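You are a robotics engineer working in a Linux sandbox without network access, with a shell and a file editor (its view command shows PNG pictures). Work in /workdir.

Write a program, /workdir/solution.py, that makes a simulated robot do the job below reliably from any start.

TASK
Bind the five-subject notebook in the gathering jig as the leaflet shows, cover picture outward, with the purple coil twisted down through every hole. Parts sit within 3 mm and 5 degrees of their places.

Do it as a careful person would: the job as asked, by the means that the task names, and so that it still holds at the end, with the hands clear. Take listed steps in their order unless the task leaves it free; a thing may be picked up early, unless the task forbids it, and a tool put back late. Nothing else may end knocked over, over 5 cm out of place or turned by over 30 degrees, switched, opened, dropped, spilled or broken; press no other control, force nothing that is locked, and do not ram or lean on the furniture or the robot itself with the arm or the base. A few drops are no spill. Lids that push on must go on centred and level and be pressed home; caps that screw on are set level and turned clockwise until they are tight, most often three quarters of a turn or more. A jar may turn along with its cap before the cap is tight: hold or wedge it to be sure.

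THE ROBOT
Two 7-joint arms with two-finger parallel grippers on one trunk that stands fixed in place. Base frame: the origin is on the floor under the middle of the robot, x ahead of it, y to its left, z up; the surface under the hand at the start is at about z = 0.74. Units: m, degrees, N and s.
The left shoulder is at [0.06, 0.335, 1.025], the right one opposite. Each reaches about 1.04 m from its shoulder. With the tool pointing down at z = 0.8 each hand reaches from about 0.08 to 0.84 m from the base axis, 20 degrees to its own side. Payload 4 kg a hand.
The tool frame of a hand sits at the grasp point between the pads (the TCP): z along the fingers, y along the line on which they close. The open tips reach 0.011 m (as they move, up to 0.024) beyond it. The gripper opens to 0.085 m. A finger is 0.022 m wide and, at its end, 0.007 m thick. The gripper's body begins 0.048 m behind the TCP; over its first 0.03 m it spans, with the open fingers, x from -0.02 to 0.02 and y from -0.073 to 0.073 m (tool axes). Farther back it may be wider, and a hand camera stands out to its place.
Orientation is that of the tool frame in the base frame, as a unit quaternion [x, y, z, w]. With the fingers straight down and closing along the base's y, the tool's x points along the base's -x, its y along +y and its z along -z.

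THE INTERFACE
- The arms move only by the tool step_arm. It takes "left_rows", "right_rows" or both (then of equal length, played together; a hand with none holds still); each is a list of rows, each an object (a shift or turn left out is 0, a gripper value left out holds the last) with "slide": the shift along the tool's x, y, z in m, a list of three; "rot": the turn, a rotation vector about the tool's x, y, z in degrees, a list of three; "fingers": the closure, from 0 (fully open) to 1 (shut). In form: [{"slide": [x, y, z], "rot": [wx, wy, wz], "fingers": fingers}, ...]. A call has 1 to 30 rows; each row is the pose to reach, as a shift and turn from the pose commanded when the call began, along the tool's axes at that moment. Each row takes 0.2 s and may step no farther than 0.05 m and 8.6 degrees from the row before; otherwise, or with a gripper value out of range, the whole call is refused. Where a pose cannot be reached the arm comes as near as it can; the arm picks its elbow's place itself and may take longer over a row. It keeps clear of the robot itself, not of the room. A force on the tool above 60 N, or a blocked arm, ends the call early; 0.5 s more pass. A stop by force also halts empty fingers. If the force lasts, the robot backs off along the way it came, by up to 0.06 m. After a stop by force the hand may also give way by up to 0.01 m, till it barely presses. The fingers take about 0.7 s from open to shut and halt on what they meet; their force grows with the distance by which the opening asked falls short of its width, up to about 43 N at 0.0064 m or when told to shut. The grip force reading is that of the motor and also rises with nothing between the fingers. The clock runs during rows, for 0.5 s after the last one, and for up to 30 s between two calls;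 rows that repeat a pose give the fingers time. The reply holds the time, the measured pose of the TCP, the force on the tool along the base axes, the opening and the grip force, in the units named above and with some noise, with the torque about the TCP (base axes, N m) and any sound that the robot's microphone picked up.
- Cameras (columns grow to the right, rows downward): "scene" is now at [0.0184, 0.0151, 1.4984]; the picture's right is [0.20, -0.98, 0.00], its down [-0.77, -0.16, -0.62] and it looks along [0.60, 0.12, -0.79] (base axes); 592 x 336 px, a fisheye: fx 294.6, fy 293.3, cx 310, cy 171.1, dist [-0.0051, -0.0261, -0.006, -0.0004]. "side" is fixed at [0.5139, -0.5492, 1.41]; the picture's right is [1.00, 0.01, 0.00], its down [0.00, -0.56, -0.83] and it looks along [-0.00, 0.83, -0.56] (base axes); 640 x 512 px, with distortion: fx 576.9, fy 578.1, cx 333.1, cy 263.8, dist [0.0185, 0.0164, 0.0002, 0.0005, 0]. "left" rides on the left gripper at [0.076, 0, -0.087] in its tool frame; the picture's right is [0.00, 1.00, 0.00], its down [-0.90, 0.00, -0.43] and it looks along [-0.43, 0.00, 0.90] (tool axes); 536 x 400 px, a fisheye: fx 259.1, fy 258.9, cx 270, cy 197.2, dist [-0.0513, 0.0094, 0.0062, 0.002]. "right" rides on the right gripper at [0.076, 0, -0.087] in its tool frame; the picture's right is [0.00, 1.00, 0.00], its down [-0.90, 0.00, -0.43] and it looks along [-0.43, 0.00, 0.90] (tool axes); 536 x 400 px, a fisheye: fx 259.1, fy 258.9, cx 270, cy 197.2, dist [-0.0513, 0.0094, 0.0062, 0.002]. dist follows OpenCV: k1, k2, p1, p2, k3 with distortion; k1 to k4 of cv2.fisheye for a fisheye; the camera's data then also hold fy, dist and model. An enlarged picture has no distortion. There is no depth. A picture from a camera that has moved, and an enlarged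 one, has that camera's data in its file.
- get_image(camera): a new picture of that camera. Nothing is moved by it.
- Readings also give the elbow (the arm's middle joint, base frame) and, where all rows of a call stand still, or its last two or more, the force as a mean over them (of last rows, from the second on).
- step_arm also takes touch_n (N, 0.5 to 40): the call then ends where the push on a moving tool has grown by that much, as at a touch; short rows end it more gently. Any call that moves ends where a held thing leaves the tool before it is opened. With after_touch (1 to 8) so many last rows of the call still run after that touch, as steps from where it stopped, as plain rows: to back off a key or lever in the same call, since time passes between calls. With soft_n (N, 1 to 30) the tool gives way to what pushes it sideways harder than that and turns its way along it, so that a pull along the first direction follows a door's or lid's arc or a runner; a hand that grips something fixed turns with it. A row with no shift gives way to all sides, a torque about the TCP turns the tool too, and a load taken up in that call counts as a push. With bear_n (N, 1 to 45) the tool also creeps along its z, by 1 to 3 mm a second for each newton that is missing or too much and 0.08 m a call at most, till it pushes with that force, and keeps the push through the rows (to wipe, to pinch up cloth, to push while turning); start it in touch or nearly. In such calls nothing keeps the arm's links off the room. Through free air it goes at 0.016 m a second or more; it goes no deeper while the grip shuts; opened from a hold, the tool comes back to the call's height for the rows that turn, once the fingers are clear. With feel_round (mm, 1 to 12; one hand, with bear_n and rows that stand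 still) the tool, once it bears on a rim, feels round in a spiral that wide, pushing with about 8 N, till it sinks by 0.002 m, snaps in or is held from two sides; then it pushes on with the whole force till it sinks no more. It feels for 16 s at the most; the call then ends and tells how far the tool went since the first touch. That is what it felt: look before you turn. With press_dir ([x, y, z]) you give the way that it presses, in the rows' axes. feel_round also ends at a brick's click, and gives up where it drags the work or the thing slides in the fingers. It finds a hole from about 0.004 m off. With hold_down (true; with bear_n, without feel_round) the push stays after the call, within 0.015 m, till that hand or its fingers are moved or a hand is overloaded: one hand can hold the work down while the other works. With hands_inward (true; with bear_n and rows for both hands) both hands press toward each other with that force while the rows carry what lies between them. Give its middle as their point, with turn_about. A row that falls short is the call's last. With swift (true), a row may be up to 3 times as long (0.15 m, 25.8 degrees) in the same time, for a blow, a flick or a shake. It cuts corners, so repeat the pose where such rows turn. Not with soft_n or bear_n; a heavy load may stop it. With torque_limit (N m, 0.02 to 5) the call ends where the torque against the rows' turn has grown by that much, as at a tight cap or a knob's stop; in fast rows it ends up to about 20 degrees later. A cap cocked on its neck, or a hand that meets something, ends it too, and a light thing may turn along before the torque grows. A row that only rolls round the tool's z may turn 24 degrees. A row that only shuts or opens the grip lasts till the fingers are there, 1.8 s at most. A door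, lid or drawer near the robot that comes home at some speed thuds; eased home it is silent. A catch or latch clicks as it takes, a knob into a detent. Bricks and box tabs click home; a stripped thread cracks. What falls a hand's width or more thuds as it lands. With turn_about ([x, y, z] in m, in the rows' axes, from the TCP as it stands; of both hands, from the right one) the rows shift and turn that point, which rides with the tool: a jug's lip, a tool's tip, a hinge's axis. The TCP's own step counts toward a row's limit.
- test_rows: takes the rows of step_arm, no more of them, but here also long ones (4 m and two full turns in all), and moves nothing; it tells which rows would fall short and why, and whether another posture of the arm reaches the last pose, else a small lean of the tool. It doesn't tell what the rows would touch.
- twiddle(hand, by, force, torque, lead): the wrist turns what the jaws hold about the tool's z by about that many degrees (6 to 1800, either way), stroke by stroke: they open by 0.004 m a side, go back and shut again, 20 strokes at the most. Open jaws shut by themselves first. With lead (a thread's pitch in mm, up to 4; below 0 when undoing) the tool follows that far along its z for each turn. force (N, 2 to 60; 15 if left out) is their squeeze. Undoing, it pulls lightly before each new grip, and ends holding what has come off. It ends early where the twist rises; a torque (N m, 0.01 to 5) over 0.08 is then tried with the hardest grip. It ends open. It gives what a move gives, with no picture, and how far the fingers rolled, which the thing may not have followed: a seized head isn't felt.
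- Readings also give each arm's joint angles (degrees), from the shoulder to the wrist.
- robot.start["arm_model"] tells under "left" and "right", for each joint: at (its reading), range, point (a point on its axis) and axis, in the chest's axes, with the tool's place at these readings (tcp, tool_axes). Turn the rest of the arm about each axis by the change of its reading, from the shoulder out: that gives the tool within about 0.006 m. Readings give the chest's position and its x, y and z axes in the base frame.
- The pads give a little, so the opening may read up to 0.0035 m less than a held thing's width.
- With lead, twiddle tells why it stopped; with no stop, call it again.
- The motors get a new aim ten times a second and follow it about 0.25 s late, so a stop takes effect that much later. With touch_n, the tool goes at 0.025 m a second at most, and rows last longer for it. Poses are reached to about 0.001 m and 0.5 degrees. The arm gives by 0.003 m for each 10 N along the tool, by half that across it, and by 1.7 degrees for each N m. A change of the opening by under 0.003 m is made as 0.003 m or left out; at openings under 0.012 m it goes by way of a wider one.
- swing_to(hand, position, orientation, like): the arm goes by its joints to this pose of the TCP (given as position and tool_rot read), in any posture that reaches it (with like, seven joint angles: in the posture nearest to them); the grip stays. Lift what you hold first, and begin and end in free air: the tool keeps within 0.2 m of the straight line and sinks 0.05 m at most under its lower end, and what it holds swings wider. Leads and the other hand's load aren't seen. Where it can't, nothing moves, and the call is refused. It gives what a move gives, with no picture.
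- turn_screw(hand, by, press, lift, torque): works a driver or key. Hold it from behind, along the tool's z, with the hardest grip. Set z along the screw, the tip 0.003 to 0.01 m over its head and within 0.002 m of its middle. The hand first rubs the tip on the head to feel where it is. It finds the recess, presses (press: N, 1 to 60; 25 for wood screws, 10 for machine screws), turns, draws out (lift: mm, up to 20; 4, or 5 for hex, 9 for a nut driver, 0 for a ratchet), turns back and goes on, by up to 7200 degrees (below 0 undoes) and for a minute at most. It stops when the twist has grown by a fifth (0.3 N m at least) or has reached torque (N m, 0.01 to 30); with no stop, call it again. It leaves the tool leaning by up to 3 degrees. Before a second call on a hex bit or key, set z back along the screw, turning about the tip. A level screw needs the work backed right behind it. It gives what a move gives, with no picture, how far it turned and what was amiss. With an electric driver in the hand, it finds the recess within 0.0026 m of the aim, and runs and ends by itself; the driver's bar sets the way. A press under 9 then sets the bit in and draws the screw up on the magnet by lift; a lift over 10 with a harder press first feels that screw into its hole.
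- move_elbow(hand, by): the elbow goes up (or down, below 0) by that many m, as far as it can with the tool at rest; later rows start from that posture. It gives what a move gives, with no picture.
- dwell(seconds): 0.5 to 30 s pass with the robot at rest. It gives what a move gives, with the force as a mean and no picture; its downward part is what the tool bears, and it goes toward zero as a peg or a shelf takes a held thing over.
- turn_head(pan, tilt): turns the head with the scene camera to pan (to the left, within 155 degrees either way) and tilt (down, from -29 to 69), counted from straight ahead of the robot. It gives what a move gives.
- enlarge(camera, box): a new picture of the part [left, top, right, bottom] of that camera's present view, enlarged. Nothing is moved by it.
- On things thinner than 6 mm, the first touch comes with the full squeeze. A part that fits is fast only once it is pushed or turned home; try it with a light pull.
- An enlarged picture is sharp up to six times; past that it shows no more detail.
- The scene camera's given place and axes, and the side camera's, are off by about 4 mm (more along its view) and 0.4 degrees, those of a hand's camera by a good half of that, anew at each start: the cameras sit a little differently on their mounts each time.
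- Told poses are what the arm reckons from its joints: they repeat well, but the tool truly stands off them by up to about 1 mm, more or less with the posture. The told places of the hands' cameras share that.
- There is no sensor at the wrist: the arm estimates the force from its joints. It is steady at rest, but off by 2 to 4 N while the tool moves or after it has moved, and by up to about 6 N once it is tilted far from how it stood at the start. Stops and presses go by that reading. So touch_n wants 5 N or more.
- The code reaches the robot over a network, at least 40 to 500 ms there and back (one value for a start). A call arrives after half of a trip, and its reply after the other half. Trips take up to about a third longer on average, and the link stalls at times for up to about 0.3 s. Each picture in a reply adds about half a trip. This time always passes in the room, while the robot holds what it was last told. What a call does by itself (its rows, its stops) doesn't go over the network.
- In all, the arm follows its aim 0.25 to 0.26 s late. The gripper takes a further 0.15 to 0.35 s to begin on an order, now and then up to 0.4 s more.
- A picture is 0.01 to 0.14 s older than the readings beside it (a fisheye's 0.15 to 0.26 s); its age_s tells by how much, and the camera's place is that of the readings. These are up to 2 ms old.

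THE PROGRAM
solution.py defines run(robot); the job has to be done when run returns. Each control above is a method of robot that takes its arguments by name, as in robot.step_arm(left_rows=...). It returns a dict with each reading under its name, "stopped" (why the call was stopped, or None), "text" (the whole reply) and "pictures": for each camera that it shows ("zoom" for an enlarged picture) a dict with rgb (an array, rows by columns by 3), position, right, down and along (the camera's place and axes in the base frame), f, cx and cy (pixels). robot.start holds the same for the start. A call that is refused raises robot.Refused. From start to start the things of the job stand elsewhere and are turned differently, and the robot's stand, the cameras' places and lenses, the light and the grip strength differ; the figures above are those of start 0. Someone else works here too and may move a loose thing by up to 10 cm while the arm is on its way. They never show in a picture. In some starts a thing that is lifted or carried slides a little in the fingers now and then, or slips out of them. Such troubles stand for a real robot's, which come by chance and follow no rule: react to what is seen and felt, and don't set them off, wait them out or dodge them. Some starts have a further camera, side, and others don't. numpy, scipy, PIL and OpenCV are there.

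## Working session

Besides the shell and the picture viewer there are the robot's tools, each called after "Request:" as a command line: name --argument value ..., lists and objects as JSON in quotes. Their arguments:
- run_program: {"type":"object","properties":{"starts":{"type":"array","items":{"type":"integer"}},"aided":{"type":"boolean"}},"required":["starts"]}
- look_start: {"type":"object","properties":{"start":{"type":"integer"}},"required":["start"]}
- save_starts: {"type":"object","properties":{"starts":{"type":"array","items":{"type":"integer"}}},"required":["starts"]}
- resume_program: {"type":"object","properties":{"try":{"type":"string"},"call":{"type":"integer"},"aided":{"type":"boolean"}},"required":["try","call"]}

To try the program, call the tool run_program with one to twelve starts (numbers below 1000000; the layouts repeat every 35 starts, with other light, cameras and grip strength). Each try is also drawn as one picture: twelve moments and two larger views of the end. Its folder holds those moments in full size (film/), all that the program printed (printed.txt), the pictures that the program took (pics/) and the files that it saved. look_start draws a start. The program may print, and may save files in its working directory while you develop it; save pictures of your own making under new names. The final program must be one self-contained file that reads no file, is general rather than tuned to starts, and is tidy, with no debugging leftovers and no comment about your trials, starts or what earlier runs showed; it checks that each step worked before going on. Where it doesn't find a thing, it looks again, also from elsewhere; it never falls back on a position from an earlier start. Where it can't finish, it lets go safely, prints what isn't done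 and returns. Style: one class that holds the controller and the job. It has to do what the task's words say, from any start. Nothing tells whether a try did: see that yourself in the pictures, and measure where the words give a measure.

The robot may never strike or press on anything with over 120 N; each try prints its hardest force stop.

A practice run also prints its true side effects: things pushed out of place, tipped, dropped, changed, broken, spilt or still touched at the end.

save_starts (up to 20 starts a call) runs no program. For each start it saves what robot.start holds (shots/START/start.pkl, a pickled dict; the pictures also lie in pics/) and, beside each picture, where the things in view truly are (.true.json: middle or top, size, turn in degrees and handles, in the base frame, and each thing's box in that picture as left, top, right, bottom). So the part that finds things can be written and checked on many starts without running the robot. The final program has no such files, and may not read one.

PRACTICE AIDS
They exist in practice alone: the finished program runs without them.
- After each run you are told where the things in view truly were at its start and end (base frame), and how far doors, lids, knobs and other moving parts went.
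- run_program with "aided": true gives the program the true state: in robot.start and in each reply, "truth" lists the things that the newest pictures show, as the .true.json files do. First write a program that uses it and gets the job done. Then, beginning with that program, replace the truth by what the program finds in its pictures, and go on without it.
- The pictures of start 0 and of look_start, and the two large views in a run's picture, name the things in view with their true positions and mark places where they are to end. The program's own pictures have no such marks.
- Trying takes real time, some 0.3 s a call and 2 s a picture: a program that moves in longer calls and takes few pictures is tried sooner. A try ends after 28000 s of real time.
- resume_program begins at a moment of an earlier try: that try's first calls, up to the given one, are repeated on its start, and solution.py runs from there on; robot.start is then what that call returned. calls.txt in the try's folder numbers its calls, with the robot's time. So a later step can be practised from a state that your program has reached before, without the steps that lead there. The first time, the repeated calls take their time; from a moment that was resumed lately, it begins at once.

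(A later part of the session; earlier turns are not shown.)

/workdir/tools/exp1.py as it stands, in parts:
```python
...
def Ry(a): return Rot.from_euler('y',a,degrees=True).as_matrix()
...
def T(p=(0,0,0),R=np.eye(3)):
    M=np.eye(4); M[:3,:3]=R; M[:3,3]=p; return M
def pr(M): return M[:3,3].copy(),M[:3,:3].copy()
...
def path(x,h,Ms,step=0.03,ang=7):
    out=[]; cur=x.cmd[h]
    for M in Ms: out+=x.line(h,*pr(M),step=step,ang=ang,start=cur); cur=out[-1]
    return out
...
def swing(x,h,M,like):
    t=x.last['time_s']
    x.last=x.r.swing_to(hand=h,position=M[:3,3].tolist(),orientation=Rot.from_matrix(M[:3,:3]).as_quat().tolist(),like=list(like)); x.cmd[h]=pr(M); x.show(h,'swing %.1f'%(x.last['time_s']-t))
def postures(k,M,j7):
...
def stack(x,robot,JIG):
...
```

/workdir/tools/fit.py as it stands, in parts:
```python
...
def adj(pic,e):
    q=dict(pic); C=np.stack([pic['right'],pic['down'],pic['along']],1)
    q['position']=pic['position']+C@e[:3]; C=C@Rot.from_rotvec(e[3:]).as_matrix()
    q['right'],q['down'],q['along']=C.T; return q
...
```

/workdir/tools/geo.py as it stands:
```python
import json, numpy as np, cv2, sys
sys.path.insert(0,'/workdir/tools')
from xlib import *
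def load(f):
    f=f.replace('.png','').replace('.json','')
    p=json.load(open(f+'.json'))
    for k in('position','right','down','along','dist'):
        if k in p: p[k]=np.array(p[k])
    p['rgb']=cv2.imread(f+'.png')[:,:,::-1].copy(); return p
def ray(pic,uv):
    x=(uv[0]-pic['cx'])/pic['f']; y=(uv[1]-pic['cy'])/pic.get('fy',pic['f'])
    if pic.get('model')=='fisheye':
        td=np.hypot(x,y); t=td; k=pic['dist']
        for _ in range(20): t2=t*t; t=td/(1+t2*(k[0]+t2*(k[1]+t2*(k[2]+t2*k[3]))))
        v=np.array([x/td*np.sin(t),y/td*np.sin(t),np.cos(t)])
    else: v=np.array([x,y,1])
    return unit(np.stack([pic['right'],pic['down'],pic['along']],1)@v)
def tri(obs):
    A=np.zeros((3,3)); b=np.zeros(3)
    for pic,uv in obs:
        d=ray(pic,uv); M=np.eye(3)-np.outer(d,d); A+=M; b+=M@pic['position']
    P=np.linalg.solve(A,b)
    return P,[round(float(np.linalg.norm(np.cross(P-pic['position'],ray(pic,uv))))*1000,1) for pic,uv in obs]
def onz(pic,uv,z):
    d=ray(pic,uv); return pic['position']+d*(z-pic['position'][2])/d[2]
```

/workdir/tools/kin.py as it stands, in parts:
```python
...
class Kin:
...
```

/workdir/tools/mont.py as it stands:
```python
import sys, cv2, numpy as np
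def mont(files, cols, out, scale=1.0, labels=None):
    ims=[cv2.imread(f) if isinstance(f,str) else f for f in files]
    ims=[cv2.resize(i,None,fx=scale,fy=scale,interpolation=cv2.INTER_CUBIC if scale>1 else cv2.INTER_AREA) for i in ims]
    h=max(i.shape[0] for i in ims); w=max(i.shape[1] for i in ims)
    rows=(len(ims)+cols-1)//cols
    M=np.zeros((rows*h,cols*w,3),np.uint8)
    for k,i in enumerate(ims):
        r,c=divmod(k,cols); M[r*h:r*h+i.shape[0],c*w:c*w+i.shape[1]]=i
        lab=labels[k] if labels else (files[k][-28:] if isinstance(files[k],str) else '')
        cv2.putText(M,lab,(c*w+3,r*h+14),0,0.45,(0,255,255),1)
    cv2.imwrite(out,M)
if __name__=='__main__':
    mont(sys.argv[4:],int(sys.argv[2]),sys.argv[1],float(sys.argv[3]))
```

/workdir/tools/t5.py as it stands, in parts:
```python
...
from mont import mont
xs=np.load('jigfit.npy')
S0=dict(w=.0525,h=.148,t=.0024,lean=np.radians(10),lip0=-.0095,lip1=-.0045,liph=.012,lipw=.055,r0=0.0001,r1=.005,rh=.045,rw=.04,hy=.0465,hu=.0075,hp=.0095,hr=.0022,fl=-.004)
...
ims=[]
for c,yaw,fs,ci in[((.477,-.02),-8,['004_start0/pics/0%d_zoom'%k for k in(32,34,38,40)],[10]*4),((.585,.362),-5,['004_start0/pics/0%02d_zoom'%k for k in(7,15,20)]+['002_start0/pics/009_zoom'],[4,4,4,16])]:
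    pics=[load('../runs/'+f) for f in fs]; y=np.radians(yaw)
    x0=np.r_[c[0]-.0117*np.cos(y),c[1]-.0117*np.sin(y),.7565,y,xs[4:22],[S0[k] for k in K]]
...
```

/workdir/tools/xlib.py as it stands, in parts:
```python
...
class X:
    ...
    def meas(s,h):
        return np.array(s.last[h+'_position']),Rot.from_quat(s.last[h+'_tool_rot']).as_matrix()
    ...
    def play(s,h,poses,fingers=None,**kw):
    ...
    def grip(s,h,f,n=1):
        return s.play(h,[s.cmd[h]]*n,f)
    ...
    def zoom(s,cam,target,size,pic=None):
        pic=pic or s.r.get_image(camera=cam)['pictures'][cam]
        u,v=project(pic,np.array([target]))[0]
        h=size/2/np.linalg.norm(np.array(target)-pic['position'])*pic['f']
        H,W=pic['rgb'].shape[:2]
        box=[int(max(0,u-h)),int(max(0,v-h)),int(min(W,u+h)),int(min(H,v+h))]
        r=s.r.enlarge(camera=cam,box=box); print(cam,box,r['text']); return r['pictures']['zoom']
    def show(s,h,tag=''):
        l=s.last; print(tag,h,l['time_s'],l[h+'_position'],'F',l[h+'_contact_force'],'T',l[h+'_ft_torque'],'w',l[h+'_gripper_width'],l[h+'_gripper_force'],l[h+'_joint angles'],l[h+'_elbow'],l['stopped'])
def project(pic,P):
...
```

Request:
run_program --starts '[6]' --aided true

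```text
start 6: the program ran to its end; ended at 203 s after 87 calls; force stops 0; side effects: none; picture: runs/005_start6/film.png
truly, at the start (base frame, m): back board middle [0.565, -0.041, 0.829], turned -82.0 degrees; punched section middle [0.619, 0.389, 0.829], turned -81.0 degrees; punched section middle [0.688, -0.024, 0.829], turned -82.0 degrees; punched section middle [0.497, 0.369, 0.829], turned -81.0 degrees; punched section middle [0.504, -0.05, 0.829], turned -82.0 degrees; punched section middle [0.627, -0.032, 0.829], turned -82.0 degrees; front cover middle [0.559, 0.379, 0.829], turned -81.0 degrees; short binding coil middle [0.422, 0.357, 0.837], turned -81.0 degrees; collating rack middle [0.518, 0.372, 0.78], turned -81.0 degrees; sample board middle [0.463, -0.178, 0.755], turned -90.0 degrees; collating rack middle [0.586, -0.038, 0.77], turned -82.0 degrees; sample board middle [0.463, -0.26, 0.755], turned -90.0 degrees; sample board middle [0.619, -0.178, 0.755], turned -91.0 degrees; drying rack middle [0.541, -0.26, 0.747], turned -90.0 degrees; sample board middle [0.619, -0.26, 0.755], turned -89.0 degrees; sample board middle [0.463, -0.342, 0.755], turned -91.0 degrees
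truly, at the end (base frame, m): back board middle [0.57, 0.19, 0.843], turned -90.0 degrees; punched section middle [0.568, 0.191, 0.843], turned -90.0 degrees; punched section middle [0.566, 0.198, 0.844], turned -90.0 degrees; punched section middle [0.563, 0.193, 0.844], turned -90.0 degrees; punched section middle [0.561, 0.194, 0.845], turned -90.0 degrees; punched section middle [0.559, 0.192, 0.845], turned -90.0 degrees; front cover middle [0.556, 0.19, 0.845], turned -90.0 degrees; short binding coil middle [0.422, 0.357, 0.837], turned -81.0 degrees; sample board middle [0.463, -0.26, 0.755], turned -90.0 degrees; sample board middle [0.463, -0.342, 0.755], turned -91.0 degrees; sample board middle [0.463, -0.178, 0.755], turned -90.0 degrees; drying rack middle [0.541, -0.26, 0.747], turned -90.0 degrees; back cover middle [0.433, -0.47, 0.774], turned 180.0 degrees; collating rack middle [0.518, 0.372, 0.78], turned -81.0 degrees; cover rest middle [0.433, -0.47, 0.747], turned -90.0 degrees; sample board middle [0.619, -0.26, 0.755], turned -89.0 degrees
] None
entry left 161.5 [0.579, 0.1968, 0.995] F [1.2, 1.0, -1.0] T [-0.24, 0.14, 0.18] w 0.0023 31.5 [9.1, 37.5, 7.3, 65.0, -19.7, 85.4, -91.1] [0.314, 0.2949, 1.3581] None
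in left 164.6 [0.5762, 0.1946, 0.9474] F [0.3, -0.7, -0.3] T [-0.12, -0.07, 0.15] w 0.0023 32.0 [9.0, 40.5, 7.0, 68.7, -20.4, 80.8, -89.6] [0.331, 0.292, 1.3442] None
[('back board', [0.57, 0.19, 0.843], -90.0, 80), ('punched section', [0.568, 0.191, 0.843], -90.0, 80), ('punched section', [0.566, 0.198, 0.844], -90.0, 80), ('punched section', [0.563, 0.193, 0.844], -90.0, 80), ('punched section', [0.561, 0.194, 0.845], -90.0, 80), ('punched section', [0.558, 0.192, 0.845], -90.0, 80)]
## cover left 0 1 3 15 0.643 [-10.  25.  -6.  79.   3.  75. -96.]
swing 3.0 left 170.5 [0.5424, 0.3764, 1.0182] F [2.7, -0.8, -0.2] T [-0.01, 0.23, 0.31] w 0.0159 0.0 [-10.5, 25.3, -7.5, 79.3, 3.4, 75.2, -96.3] [0.235, 0.368, 1.405] None
at left 173.3 [0.565, 0.3803, 0.9149] F [1.1, -0.1, 0.2] T [0.01, 0.14, 0.46] w 0.04 0.0 [-9.1, 38.4, -5.8, 76.8, 3.4, 71.8, -96.0] [0.3171, 0.3769, 1.3549] None
shut left 175.0 [0.5654, 0.3793, 0.9154] F [1.3, 0.0, -0.2] T [0.0, 0.27, 0.46] w 0.0017 31.3 [-9.1, 38.4, -5.8, 76.7, 3.4, 71.9, -96.1] [0.3169, 0.3759, 1.355] None
lift left 177.3 [0.5633, 0.3794, 0.976] F [-0.1, 0.3, -1.6] T [0.03, 0.08, 0.16] w 0.0017 31.1 [-10.1, 32.6, -7.4, 75.3, 3.9, 75.6, -96.5] [0.282, 0.3749, 1.3799] None
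entry left 181.6 [0.5772, 0.1911, 0.9963] F [0.2, 1.3, 0.1] T [-0.37, 0.06, 0.38] w 0.0017 31.5 [8.3, 40.0, -11.6, 59.2, 4.8, 89.1, -108.2] [0.3269, 0.2969, 1.3481] None
scene [226, 180, 317, 271] 5.99 times; it has an f, cx and cy of its own
in left 186.1 [0.574, 0.1888, 0.9457] F [-1.8, 1.5, -0.9] T [-0.2, -0.11, 0.25] w 0.0017 30.8 [7.8, 42.9, -13.0, 63.5, 6.0, 83.8, -109.2] [0.3442, 0.2971, 1.3341] None
[('back board', [0.57, 0.19, 0.843], -90.0, 80), ('punched section', [0.568, 0.191, 0.843], -90.0, 80), ('punched section', [0.566, 0.198, 0.844], -90.0, 80), ('punched section', [0.563, 0.193, 0.844], -90.0, 80), ('punched section', [0.561, 0.194, 0.845], -90.0, 80), ('punched section', [0.559, 0.192, 0.845], -90.0, 80), ('front cover', [0.556, 0.19, 0.845], -90.0, 80)]
swing 11.2 left 200.3 [0.3299, 0.2701, 1.1] F [0.6, 0.3, -0.5] T [-0.08, 0.07, 0.17] w 0.0159 0.0 [-3.7, -4.6, -14.2, 100.8, -1.3, 83.7, 79.5] [0.0242, 0.333, 1.444] None
scene [239, 200, 307, 268] 7.50 times; it has an f, cx and cy of its own
side [323, 241, 438, 355] 4.50 times; it has an f, cx and cy of its own
```

```bash
cd /workdir/runs/005_start6; cut -c1-420 printed.txt | grep -v 'times;' | sed 's/punched section/ps/g'; z=$(ls pics/*zoom.png); python3 ../../tools/mont.py ../../v/a.png 3 1 $z
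```

```text
swing 5.0 left 5.0 [0.3301, 0.2698, 1.0999] F [2.3, 1.5, -2.5] T [-0.19, 0.4, 0.25] w 0.0853 0.0 [-2.0, -4.7, -12.9, 100.9, -0.9, 83.7, 79.4] [0.024, 0.334, 1.4441] None
swing 4.2 right 9.2 [0.3599, -0.2805, 1.1002] F [-0.9, 0.3, 1.3] T [-0.34, -0.15, 0.03] w 0.0853 0.2 [-0.5, -0.8, -9.6, 97.4, 0.0, 83.5, 80.9] [0.0531, -0.335, 1.446] None
## back left 0 1 6 30 0.688 [  48.   36.    9.   63.    3.   74. -140.]
swing 12.2 left 21.4 [0.5198, -0.0477, 1.0151] F [2.2, -0.8, -0.1] T [0.07, 0.3, 0.2] w 0.0853 0.1 [48.9, 36.0, 10.5, 62.8, 2.2, 74.7, -139.0] [0.227, 0.147, 1.3649] None
at left 24.8 [0.563, -0.0414, 0.9157] F [0.5, 2.7, 1.2] T [-0.52, -0.13, 0.27] w 0.04 0.0 [37.3, 52.2, 6.2, 48.5, -7.6, 82.7, -130.1] [0.3279, 0.1331, 1.282] None
shut left 26.5 [0.5631, -0.0413, 0.9157] F [0.6, 2.8, 0.7] T [-0.52, -0.09, 0.3] w 0.0017 31.5 [37.3, 52.2, 6.2, 48.5, -7.6, 82.7, -130.1] [0.3279, 0.1331, 1.282] None
lift left 28.8 [0.5512, -0.0429, 0.9751] F [-0.6, 0.7, 0.3] T [-0.25, 0.11, 0.11] w 0.0017 31.2 [42.1, 43.9, 8.9, 54.3, -3.9, 79.7, -133.3] [0.281, 0.1381, 1.327] None
entry left 34.8 [0.5905, 0.1907, 0.9943] F [2.0, 1.1, 0.0] T [-0.45, 0.37, 0.13] w 0.0017 31.4 [20.4, 41.5, 15.5, 56.4, -11.2, 91.1, -97.3] [0.3239, 0.2378, 1.3389] None
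in left 39.3 [0.587, 0.1888, 0.943] F [2.8, 0.8, 1.1] T [-0.07, 0.33, 0.21] w 0.0017 30.9 [20.5, 44.4, 15.1, 60.8, -11.9, 86.0, -96.8] [0.3392, 0.2319, 1.3241] None
[('back board', [0.57, 0.19, 0.843], -90.0, 80)]
## green left 0 1 3 15 0.653 [ -9.  34.  -6.  65.   3.  81. -95.]
swing 3.3 left 45.4 [0.6024, 0.3865, 1.0181] F [3.3, -1.4, -0.6] T [0.17, 0.53, 0.21] w 0.0159 0.0 [-8.3, 33.5, -4.0, 65.5, 2.1, 80.4, -94.4] [0.2889, 0.369, 1.3761] None
at left 48.2 [0.6255, 0.3897, 0.915] F [1.6, 0.7, -0.8] T [-0.3, 0.12, 0.26] w 0.04 0.0 [-7.5, 46.6, -2.6, 60.4, 1.5, 80.0, -93.9] [0.3621, 0.375, 1.314] None
shut left 50.1 [0.6254, 0.3897, 0.915] F [1.5, 0.6, -0.9] T [-0.29, 0.13, 0.27] w 0.0023 32.2 [-7.5, 46.6, -2.6, 60.4, 1.5, 79.9, -93.9] [0.3621, 0.375, 1.314] None
lift left 52.4 [0.6237, 0.3897, 0.9759] F [0.4, 0.6, -0.9] T [-0.17, 0.38, 0.08] w 0.0023 31.9 [-7.3, 41.1, -2.2, 59.4, 1.2, 83.0, -93.7] [0.3339, 0.3709, 1.342] None
entry left 56.8 [0.5885, 0.1913, 0.9946] F [1.4, 0.7, 0.8] T [-0.35, 0.12, 0.33] w 0.0023 31.9 [9.8, 41.5, -8.3, 56.2, 3.0, 90.3, -106.4] [0.335, 0.2878, 1.3409] None
in left 60.1 [0.5854, 0.189, 0.9431] F [1.4, 3.3, 1.9] T [-0.51, 0.34, 0.47] w 0.0023 32.3 [10.1, 44.5, -7.7, 60.2, 2.7, 85.4, -106.5] [0.3509, 0.284, 1.325] None
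[('back board', [0.57, 0.19, 0.843], -90.0, 79), ('ps', [0.568, 0.191, 0.843], -90.0, 79)]
## blue left 30 -1 6 30 0.682 [  8.  39. -26.  70.  -4.  49.  62.]
swing 10.4 left 73.5 [0.6421, -0.0187, 1.0117] F [-0.5, -0.1, -2.2] T [-0.45, -0.25, 0.34] w 0.0159 0.2 [7.0, 39.2, -28.0, 69.7, -2.6, 48.9, 60.8] [0.3219, 0.304, 1.353] None
at left 77.8 [0.6846, -0.0122, 0.9127] F [0.5, 1.6, 0.7] T [-0.45, -0.1, 0.11] w 0.04 0.1 [6.9, 58.2, -27.8, 49.4, -5.0, 64.2, 62.7] [0.414, 0.2941, 1.2489] None
shut left 79.5 [0.6846, -0.0123, 0.913] F [0.2, 1.5, 0.7] T [-0.44, -0.02, 0.13] w 0.0023 32.3 [6.9, 58.2, -27.8, 49.3, -5.1, 64.3, 62.6] [0.4141, 0.293, 1.249] None
lift left 81.8 [0.6719, -0.0148, 0.9723] F [1.5, 1.0, -0.8] T [-0.31, 0.02, -0.03] w 0.0023 32.3 [6.8, 48.8, -27.9, 57.9, -3.8, 58.0, 61.9] [0.3728, 0.299, 1.3039] None
entry left 87.7 [0.5853, 0.2022, 0.9913] F [1.6, -0.6, 0.5] T [-0.04, 0.28, 0.06] w 0.0023 32.5 [-17.5, 42.1, -29.4, 68.3, -11.8, 78.0, 84.9] [0.325, 0.4201, 1.3389] None
in left 90.8 [0.5831, 0.2005, 0.9461] F [1.1, -1.6, 0.4] T [0.02, 0.37, 0.03] w 0.0023 32.0 [-16.9, 45.4, -28.7, 71.0, -11.0, 74.1, 85.7] [0.3431, 0.422, 1.3221] None
[('back board', [0.57, 0.19, 0.843], -90.0, 80), ('ps', [0.568, 0.191, 0.843], -90.0, 80), ('ps', [0.566, 0.198, 0.844], -90.0, 80)]
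## pink left 0 1 3 15 0.648 [-10.  17.  -6.  92.   2.  71. -96.]
swing 11.0 left 104.7 [0.4809, 0.3662, 1.0189] F [-0.7, -2.2, -1.2] T [0.13, -0.04, -0.06] w 0.0159 0.0 [-8.9, 17.1, -5.2, 91.4, 1.6, 71.2, -95.6] [0.1811, 0.354, 1.427] None
at left 107.5 [0.5038, 0.37, 0.9149] F [1.6, 0.2, -1.5] T [-0.02, 0.2, 0.29] w 0.04 0.1 [-8.0, 31.0, -3.8, 90.5, 1.7, 65.7, -95.2] [0.2729, 0.3649, 1.3861] None
shut left 109.4 [0.5035, 0.37, 0.9148] F [1.3, 0.4, -1.1] T [-0.05, 0.21, 0.29] w 0.0023 32.4 [-8.0, 30.9, -3.8, 90.6, 1.7, 65.6, -95.2] [0.2729, 0.3649, 1.3861] None
lift left 111.7 [0.5014, 0.3702, 0.9755] F [-0.4, -0.3, -1.5] T [-0.01, -0.01, -0.02] w 0.0023 31.9 [-7.8, 24.3, -3.5, 89.0, 1.3, 70.1, -94.9] [0.231, 0.3589, 1.408] None
entry left 116.0 [0.5834, 0.1903, 0.9951] F [-0.6, -0.1, -0.9] T [-0.11, -0.03, 0.01] w 0.0023 32.2 [9.2, 40.7, -9.9, 57.8, 4.1, 89.4, -107.3] [0.3309, 0.292, 1.345] None
in left 120.5 [0.5807, 0.1892, 0.9445] F [0.8, 2.0, 1.0] T [0.2, 0.36, 0.12] w 0.0023 31.9 [8.5, 43.8, -11.4, 61.8, 5.2, 84.5, -108.3] [0.3479, 0.2921, 1.3288] None
[('back board', [0.57, 0.19, 0.843], -90.0, 80), ('ps', [0.568, 0.191, 0.843], -90.0, 80), ('ps', [0.566, 0.198, 0.844], -90.0, 80), ('ps', [0.563, 0.193, 0.844], -90.0, 80)]
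## yellow left 0 1 3 15 0.681 [  44.   38.    5.   57.   -3.   84. -138.]
swing 3.4 left 126.8 [0.4876, -0.0526, 1.0178] F [1.4, 0.7, -0.3] T [-0.32, 0.22, 0.21] w 0.0159 0.1 [44.4, 38.1, 5.3, 57.2, -2.9, 84.7, -137.7] [0.2499, 0.1521, 1.3559] None
at left 129.7 [0.5107, -0.0494, 0.9152] F [0.9, -0.5, 2.0] T [0.13, 0.17, 0.03] w 0.04 0.0 [39.0, 47.7, 3.7, 58.0, -7.7, 79.4, -132.7] [0.3059, 0.1381, 1.307] None
shut left 131.4 [0.5103, -0.0496, 0.9149] F [0.4, -0.7, 1.5] T [0.17, 0.16, 0.02] w 0.0023 31.9 [39.0, 47.7, 3.7, 58.0, -7.7, 79.4, -132.7] [0.305, 0.138, 1.3071] None
lift left 133.5 [0.5082, -0.0496, 0.9751] F [0.1, 0.3, -1.3] T [-0.11, -0.09, 0.01] w 0.0023 31.9 [41.3, 43.3, 5.3, 55.3, -5.7, 84.0, -134.8] [0.2809, 0.143, 1.331] None
entry left 139.1 [0.582, 0.1908, 0.9958] F [0.0, 0.2, 2.7] T [-0.26, 0.18, 0.25] w 0.0023 32.3 [18.0, 40.0, 9.2, 58.3, -7.2, 89.9, -100.2] [0.3203, 0.2509, 1.347] None
in left 142.4 [0.5783, 0.1884, 0.9448] F [1.6, 3.1, 0.6] T [-0.59, 0.11, 0.27] w 0.0023 31.4 [17.9, 42.9, 8.9, 62.6, -8.0, 84.8, -99.6] [0.3349, 0.2469, 1.3319] None
[('back board', [0.57, 0.19, 0.843], -90.0, 80), ('ps', [0.568, 0.191, 0.843], -90.0, 80), ('ps', [0.565, 0.198, 0.844], -90.0, 80), ('ps', [0.563, 0.193, 0.844], -90.0, 80), ('ps', [0.561, 0.194, 0.845], -90.0, 80)]
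## white left 15 1 6 30 0.679 [  32.   33.   -0.   69.   -5.   60. -127.]
swing 3.3 left 148.5 [0.5805, -0.0329, 1.0144] F [-0.6, 0.7, -1.1] T [-0.2, -0.29, 0.13] w 0.0159 0.1 [33.5, 33.3, 1.6, 69.4, -6.2, 59.4, -126.7] [0.256, 0.207, 1.3759] None
at left 151.7 [0.6247, -0.0262, 0.9156] F [3.1, -0.5, 0.2] T [-0.07, 0.13, 0.13] w 0.04 0.1 [24.7, 51.7, -1.7, 51.7, -14.1, 71.9, -120.3] [0.362, 0.1969, 1.2862] None
shut left 153.4 [0.624, -0.0266, 0.9148] F [2.2, -0.3, 0.0] T [-0.12, 0.08, 0.14] w 0.0023 32.2 [24.7, 51.7, -1.7, 51.7, -14.1, 72.0, -120.4] [0.362, 0.1969, 1.2862] None
lift left 155.7 [0.6118, -0.0278, 0.9734] F [1.6, -0.5, -0.6] T [-0.08, 0.16, 0.01] w 0.0023 32.1 [28.4, 42.7, 0.5, 58.6, -11.2, 67.4, -122.4] [0.3139, 0.1991, 1.3338] None
entry left 161.5 [0.579, 0.1968, 0.995] F [1.2, 1.0, -1.0] T [-0.24, 0.14, 0.18] w 0.0023 31.5 [9.1, 37.5, 7.3, 65.0, -19.7, 85.4, -91.1] [0.314, 0.2949, 1.3581] None
in left 164.6 [0.5762, 0.1946, 0.9474] F [0.3, -0.7, -0.3] T [-0.12, -0.07, 0.15] w 0.0023 32.0 [9.0, 40.5, 7.0, 68.7, -20.4, 80.8, -89.6] [0.331, 0.292, 1.3442] None
[('back board', [0.57, 0.19, 0.843], -90.0, 80), ('ps', [0.568, 0.191, 0.843], -90.0, 80), ('ps', [0.566, 0.198, 0.844], -90.0, 80), ('ps', [0.563, 0.193, 0.844], -90.0, 80), ('ps', [0.561, 0.194, 0.845], -90.0, 80), ('ps', [0.558, 0.192, 0.845], -90.0, 80)]
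## cover left 0 1 3 15 0.643 [-10.  25.  -6.  79.   3.  75. -96.]
swing 3.0 left 170.5 [0.5424, 0.3764, 1.0182] F [2.7, -0.8, -0.2] T [-0.01, 0.23, 0.31] w 0.0159 0.0 [-10.5, 25.3, -7.5, 79.3, 3.4, 75.2, -96.3] [0.235, 0.368, 1.405] None
at left 173.3 [0.565, 0.3803, 0.9149] F [1.1, -0.1, 0.2] T [0.01, 0.14, 0.46] w 0.04 0.0 [-9.1, 38.4, -5.8, 76.8, 3.4, 71.8, -96.0] [0.3171, 0.3769, 1.3549] None
shut left 175.0 [0.5654, 0.3793, 0.9154] F [1.3, 0.0, -0.2] T [0.0, 0.27, 0.46] w 0.0017 31.3 [-9.1, 38.4, -5.8, 76.7, 3.4, 71.9, -96.1] [0.3169, 0.3759, 1.355] None
lift left 177.3 [0.5633, 0.3794, 0.976] F [-0.1, 0.3, -1.6] T [0.03, 0.08, 0.16] w 0.0017 31.1 [-10.1, 32.6, -7.4, 75.3, 3.9, 75.6, -96.5] [0.282, 0.3749, 1.3799] None
entry left 181.6 [0.5772, 0.1911, 0.9963] F [0.2, 1.3, 0.1] T [-0.37, 0.06, 0.38] w 0.0017 31.5 [8.3, 40.0, -11.6, 59.2, 4.8, 89.1, -108.2] [0.3269, 0.2969, 1.3481] None
in left 186.1 [0.574, 0.1888, 0.9457] F [-1.8, 1.5, -0.9] T [-0.2, -0.11, 0.25] w 0.0017 30.8 [7.8, 42.9, -13.0, 63.5, 6.0, 83.8, -109.2] [0.3442, 0.2971, 1.3341] None
[('back board', [0.57, 0.19, 0.843], -90.0, 80), ('ps', [0.568, 0.191, 0.843], -90.0, 80), ('ps', [0.566, 0.198, 0.844], -90.0, 80), ('ps', [0.563, 0.193, 0.844], -90.0, 80), ('ps', [0.561, 0.194, 0.845], -90.0, 80), ('ps', [0.559, 0.192, 0.845], -90.0, 80), ('front cover', [0.556, 0.19, 0.845], -90.0, 80)]
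swing 11.2 left 200.3 [0.3299, 0.2701, 1.1] F [0.6, 0.3, -0.5] T [-0.08, 0.07, 0.17] w 0.0159 0.0 [-3.7, -4.6, -14.2, 100.8, -1.3, 83.7, 79.5] [0.0242, 0.333, 1.444] None
```

View /workdir/v/a.png

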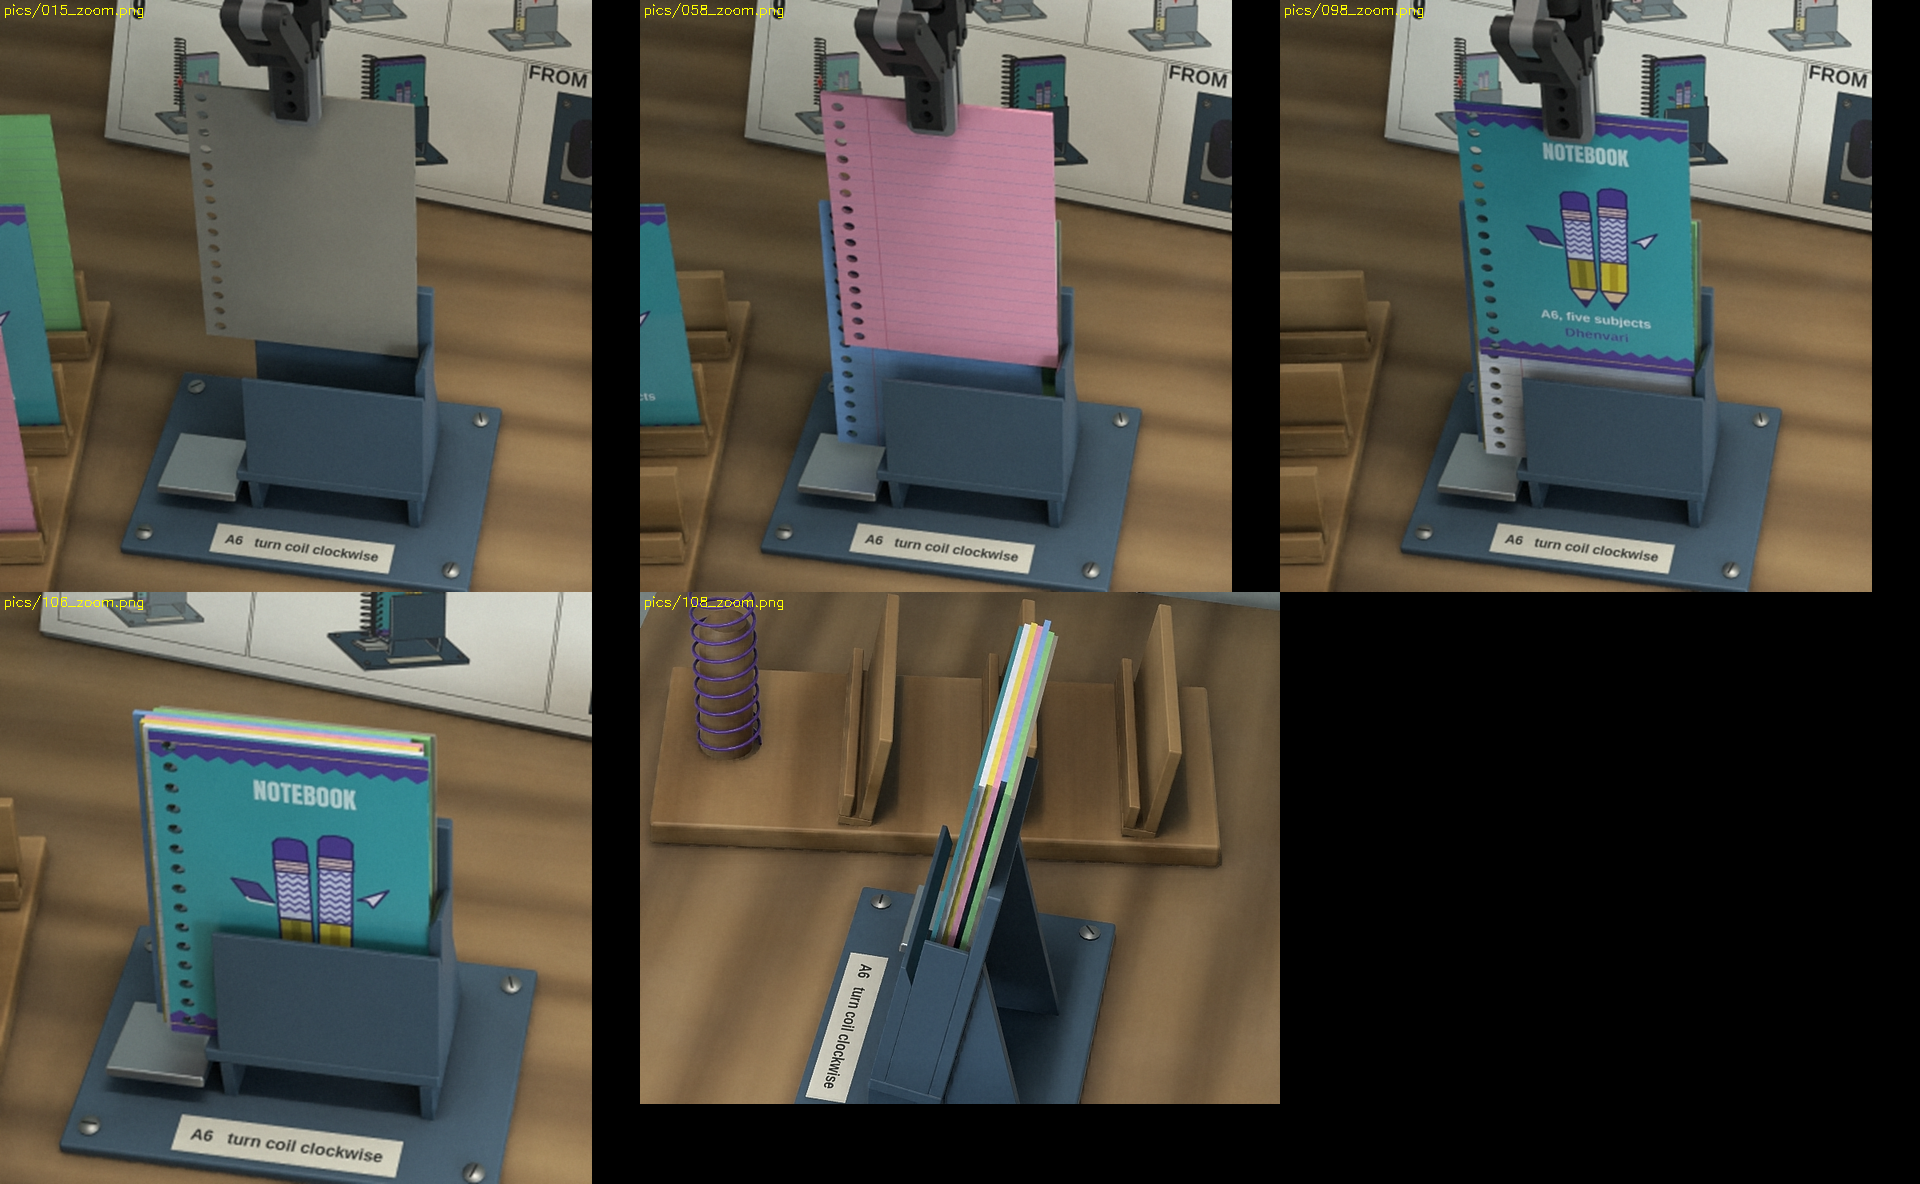

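```bash
cd /workdir; cat > tools/run1.py <<'E'
JIG=(0.5584,0.1921)
PK=T([JIG[0],JIG[1],.74],Ry(10))@T([-.005,-.0556+.0525,.030])
def tr(x): print([(u['name'][:5],u['centre'],u['yaw'],u['tilt']) for u in x.last['truth'] if abs(u['centre'][1]-JIG[1])<.09 and u['size'][1] in(.148,.171)])
def run(robot):
    x=X(robot); h='left'; K=Kin(pickle.load(open('/workdir/shots/6/start.pkl','rb')) if 'arm_model' not in robot.start else robot.start,h)
    a=np.radians(40); z=-np.array([0,np.sin(a),np.cos(a)]); xx=np.array([1.,0,0]); R=np.stack([xx,np.cross(z,xx),z],1)
    def pose(gap,u=.055):
        corner=np.array([-.0078,.0525+gap,u])
        return PK@T(corner-0.024*z+0.007*np.array([0,np.cos(a),-np.sin(a)]),R)
    M=pose(.02,.19)
    swing(x,h,M,np.degrees(postures(K,M,0)[0])); x.grip(h,1)
    x.play(h,path(x,h,[pose(.016)],.02)); x.zoom('scene',PK[:3,3]+[0,0.03,.08],.2)
    for g in(.003,.002,.0015,.001,.0005,0,-.0005,-.001):
        x.play(h,path(x,h,[pose(g)],.002)+[pr(pose(g))]*3); x.show(h,str(g)); print('   dev',np.round((x.meas(h)[0]-x.cmd[h][0])*1000,2))
        if g<.002: x.last=robot.get_image(camera='scene')|{k:v for k,v in x.last.items() if k not in('truth','pictures')}; print([u['centre'][1] for u in x.last['truth'] if abs(u['centre'][1]-JIG[1])<.06 and u['size'][1]==.148])
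    x.zoom('scene',PK[:3,3]+[0,0.03,.08],.2); x.zoom('side',PK[:3,3]+[0,0.03,.1],.3)
    x.play(h,path(x,h,[pose(.016)],.005));x.play(h,path(x,h,[M],.02)); x.zoom('scene',PK[:3,3]+[0,0.03,.08],.2)
E
cat tools/xlib.py tools/kin.py tools/exp1.py tools/run1.py > solution.py; tail -3 runs/005_start6/calls.txt
```

```text
85 201.3 s enlarge
86 201.9 s get_image
87 202.5 s enlarge
```

Request:
resume_program --try "runs/005_start6" --call 83 --aided true

```text
start 6: the program ran to its end; ended at 236 s after 27 calls; force stops 0; side effects: none; picture: runs/006_start6/film.png
truly, at the start (base frame, m): back board middle [0.565, -0.041, 0.829], turned -82.0 degrees; punched section middle [0.619, 0.389, 0.829], turned -81.0 degrees; punched section middle [0.688, -0.024, 0.829], turned -82.0 degrees; punched section middle [0.497, 0.369, 0.829], turned -81.0 degrees; punched section middle [0.504, -0.05, 0.829], turned -82.0 degrees; punched section middle [0.627, -0.032, 0.829], turned -82.0 degrees; front cover middle [0.559, 0.379, 0.829], turned -81.0 degrees; short binding coil middle [0.422, 0.357, 0.837], turned -81.0 degrees; collating rack middle [0.518, 0.372, 0.78], turned -81.0 degrees; sample board middle [0.463, -0.178, 0.755], turned -90.0 degrees; collating rack middle [0.586, -0.038, 0.77], turned -82.0 degrees; sample board middle [0.463, -0.26, 0.755], turned -90.0 degrees; sample board middle [0.619, -0.178, 0.755], turned -91.0 degrees; drying rack middle [0.541, -0.26, 0.747], turned -90.0 degrees; sample board middle [0.619, -0.26, 0.755], turned -89.0 degrees; sample board middle [0.463, -0.342, 0.755], turned -91.0 degrees
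truly, at the end (base frame, m): back board middle [0.57, 0.19, 0.843], turned -90.0 degrees; punched section middle [0.568, 0.19, 0.843], turned -90.0 degrees; punched section middle [0.566, 0.19, 0.844], turned -90.0 degrees; punched section middle [0.563, 0.19, 0.844], turned -90.0 degrees; punched section middle [0.561, 0.19, 0.845], turned -90.0 degrees; punched section middle [0.559, 0.19, 0.845], turned -90.0 degrees; front cover middle [0.556, 0.189, 0.845], turned -90.0 degrees; short binding coil middle [0.422, 0.357, 0.837], turned -81.0 degrees; collating rack middle [0.518, 0.372, 0.78], turned -81.0 degrees; leaflet middle [0.854, 0.163, 0.873], turned -97.0 degrees; sample board middle [0.463, -0.26, 0.755], turned -90.0 degrees; sample board middle [0.463, -0.342, 0.755], turned -91.0 degrees; sample board middle [0.463, -0.178, 0.755], turned -90.0 degrees; collating rack middle [0.586, -0.038, 0.77], turned -82.0 degrees; drying rack middle [0.541, -0.26, 0.747], turned -90.0 degrees; back cover middle [0.433, -0.47, 0.774], turned 180.0 degrees
swing 4.5 left 204.8 [0.5862, 0.2819, 0.9725] F [1.5, -1.3, -0.7] T [-0.24, -0.05, -0.08] w 0.0159 0.0 [-22.8, 46.1, -16.4, 66.6, -25.8, 85.8, 11.9] [0.336, 0.452, 1.3182] None
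scene [230, 199, 297, 267] 7.50 times; it has an f, cx and cy of its own
0.003 left 212.7 [0.563, 0.2649, 0.8398] F [0.8, 1.2, -0.8] T [-0.48, -0.04, -0.02] w 0.0 30.4 [-22.8, 53.1, -16.4, 80.5, -26.2, 67.4, 21.6] [0.3669, 0.465, 1.2791] None
   dev [ 0.03 -0.39  0.19]
0.002 left 214.4 [0.5632, 0.2642, 0.8398] F [0.8, 1.9, -1.0] T [-0.53, -0.08, 0.01] w 0.0 30.2 [-22.7, 53.1, -16.5, 80.5, -26.2, 67.3, 21.5] [0.3669, 0.465, 1.2791] None
   dev [ 0.23 -0.09  0.19]
0.0015 left 216.2 [0.5632, 0.2642, 0.8398] F [0.7, 1.8, -0.8] T [-0.53, -0.09, 0.01] w 0.0 30.2 [-22.7, 53.1, -16.5, 80.5, -26.2, 67.3, 21.5] [0.3669, 0.465, 1.2791] None
   dev [0.23 0.41 0.19]
[0.19, 0.191, 0.193, 0.193, 0.193, 0.192, 0.189]
0.001 left 218.4 [0.5633, 0.2631, 0.8396] F [0.4, 1.9, -1.0] T [-0.54, -0.1, 0.04] w 0.0 30.3 [-22.6, 53.1, -16.5, 80.5, -26.2, 67.2, 21.5] [0.3669, 0.4639, 1.279] None
   dev [ 0.33 -0.19 -0.01]
[0.19, 0.191, 0.192, 0.192, 0.192, 0.192, 0.189]
0.0005 left 220.8 [0.5633, 0.2631, 0.8396] F [0.4, 1.9, -1.1] T [-0.56, -0.08, 0.04] w 0.0 30.4 [-22.6, 53.1, -16.5, 80.5, -26.2, 67.2, 21.5] [0.3669, 0.4639, 1.279] None
   dev [ 0.33  0.31 -0.01]
[0.19, 0.191, 0.192, 0.192, 0.192, 0.192, 0.189]
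0 left 223.1 [0.5635, 0.2623, 0.8397] F [0.7, 2.3, -1.0] T [-0.51, -0.07, 0.05] w 0.0 30.3 [-22.5, 53.1, -16.5, 80.5, -26.3, 67.2, 21.4] [0.3681, 0.4641, 1.2791] None
   dev [0.53 0.01 0.09]
[0.19, 0.191, 0.191, 0.191, 0.191, 0.191, 0.189]
-0.0005 left 225.3 [0.5635, 0.2623, 0.8397] F [0.6, 2.1, -0.9] T [-0.49, -0.08, 0.06] w 0.0 30.5 [-22.5, 53.1, -16.5, 80.5, -26.3, 67.2, 21.4] [0.3681, 0.4641, 1.2791] None
   dev [0.53 0.51 0.09]
[0.19, 0.191, 0.191, 0.191, 0.191, 0.191, 0.189]
-0.001 left 227.6 [0.5625, 0.2611, 0.8398] F [1.0, 2.6, -0.5] T [-0.49, -0.04, 0.04] w 0.0 30.5 [-22.5, 53.0, -16.5, 80.8, -26.3, 67.0, 21.4] [0.3669, 0.463, 1.279] None
   dev [-0.47 -0.19  0.19]
[0.19, 0.19, 0.19, 0.19, 0.19, 0.19, 0.189]
scene [230, 199, 297, 267] 7.50 times; it has an f, cx and cy of its own
side [299, 193, 469, 364] 3.00 times; it has an f, cx and cy of its own
scene [230, 199, 297, 267] 7.50 times; it has an f, cx and cy of its own
```

```bash
cd /workdir/runs/006_start6; z=$(ls pics/*zoom.png); python3 ../../tools/mont.py ../../v/a.png 3 1 $(echo $z | cut -d' ' -f2-4); tail -2 calls.txt; head -2 calls.txt
```

```text
109 235.2 s get_image
110 235.8 s enlarge
1 5.0 s swing_to
2 9.2 s swing_to
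```

View /workdir/v/a.png

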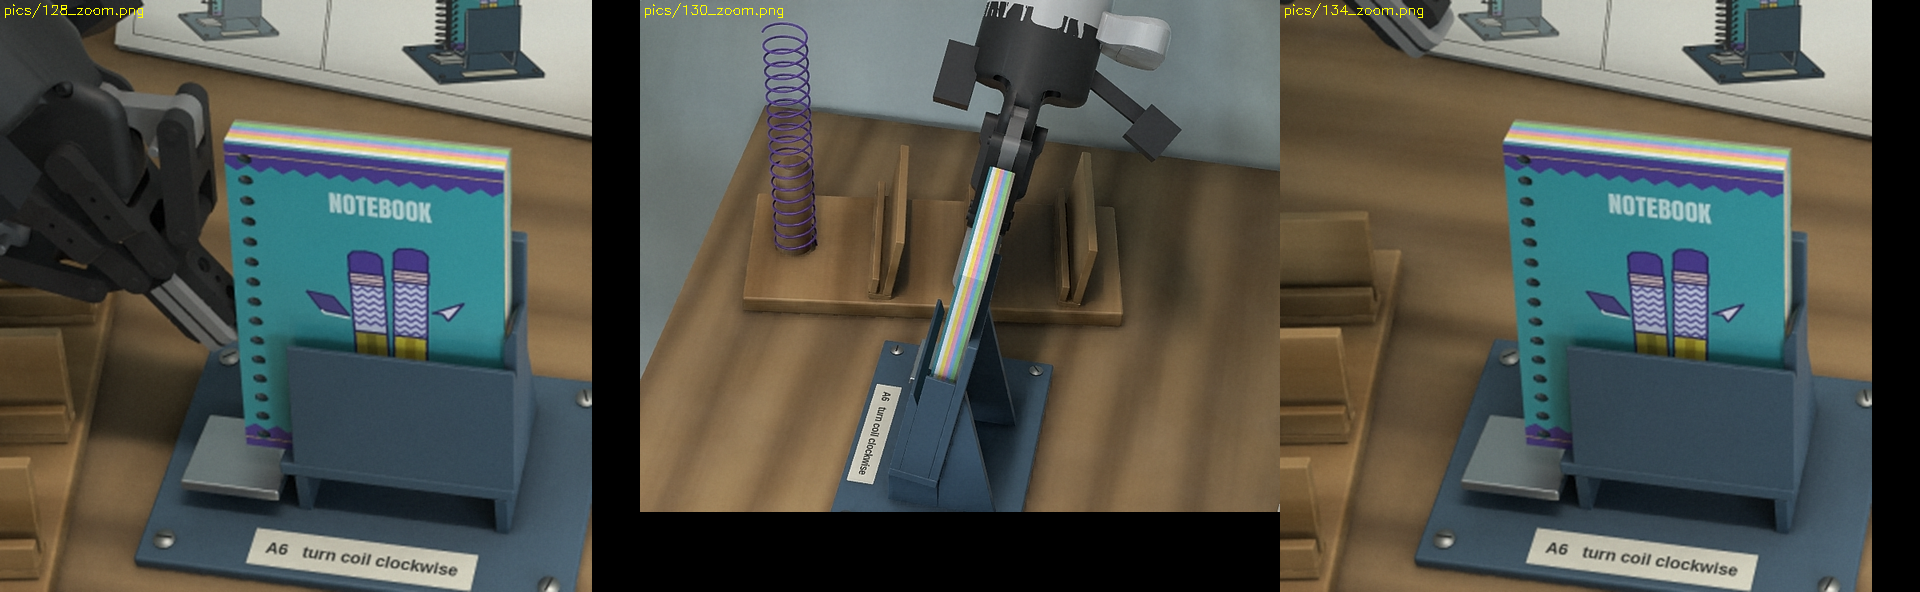

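```bash
cd /workdir/tools; cat > t6.py <<'E'
from fit import *
from mont import mont
xs=np.load('jigfit.npy')
def purple(rgb):
    f=np.log(rgb.astype(np.float32)+12); return np.clip(np.minimum(f[...,2]-f[...,1]-0.1,2*(f[...,0]-f[...,1])+0.15),0,None)
def helix(x,t):
    P=np.stack([x[6]*np.cos(t+x[5]),x[6]*np.sin(t+x[5]),x[7]*t/2/np.pi],1)
    return P@Rot.from_rotvec([x[3],x[4],0]).as_matrix().T+x[:3]
fs=['004_start0/pics/0%02d_zoom'%k for k in(7,9,12,15,17)]+['002_start0/pics/009_zoom']
pics=[adj(load('../runs/'+f),xs[c:c+6]) for f,c in zip(fs,[4]*5+[16])]
maps=[np.minimum(purple(p['rgb']),.5) for p in pics]
t=np.linspace(0.3,17*2*np.pi,900)
def cost(x,M):
    P=helix(x,t); return -sum(map_coordinates(m,project(p,P).T[::-1],order=1).mean() for p,m in zip(pics,M))
from scipy.optimize import minimize
best=None
sc=np.array([.001,.001,.001,.01,.01,.3,.0005,.00005])
for ph in np.arange(0,6.28,.8):
  for pitch in(.0093,.0095,.0097):
    x=np.array([.506,.369,.752,0,.03,ph,.014,pitch])
    for s in(3,1):
        M=[cv2.GaussianBlur(m,(0,0),s) for m in maps]
        r=minimize(lambda d:cost(x+d*sc,M),np.zeros(8),method='BFGS',options=dict(eps=.02,maxiter=25)); x=x+r.x*sc
    if best is None or r.fun<best[0]: best=r.fun,x
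print(best[0],(best[1]*1000).round(3)); x=best[1]
ims=[]
for i in(1,2,5):
    p=pics[i]; im=cv2.resize(p['rgb'][:,:,::-1],None,fx=1.5,fy=1.5); tt=np.arange(-8,19*24)*np.pi/12
    for k,(u,v) in zip(range(-8,999),(project(p,helix(x,tt))+.5)*1.5-.5):
        cv2.circle(im,(int(u+.5),int(v+.5)),1,(0,255,255),-1)
        if k%6==0 and(k<20 or k>16.5*24) and i!=5: cv2.putText(im,'%.2f'%(k/24),(int(u),int(v)),0,.45,(0,255,0),1)
    ims.append(im[:,200:650])
mont(ims,3,'../v/a.png')
E
time python3 t6.py
```

```text
-1.7281913 [ 512.863  369.853  756.325    5.653  -40.765 3379.255   13.845    9.754]
real	0m9.274s
user	0m9.390s
sys	0m0.028s
```

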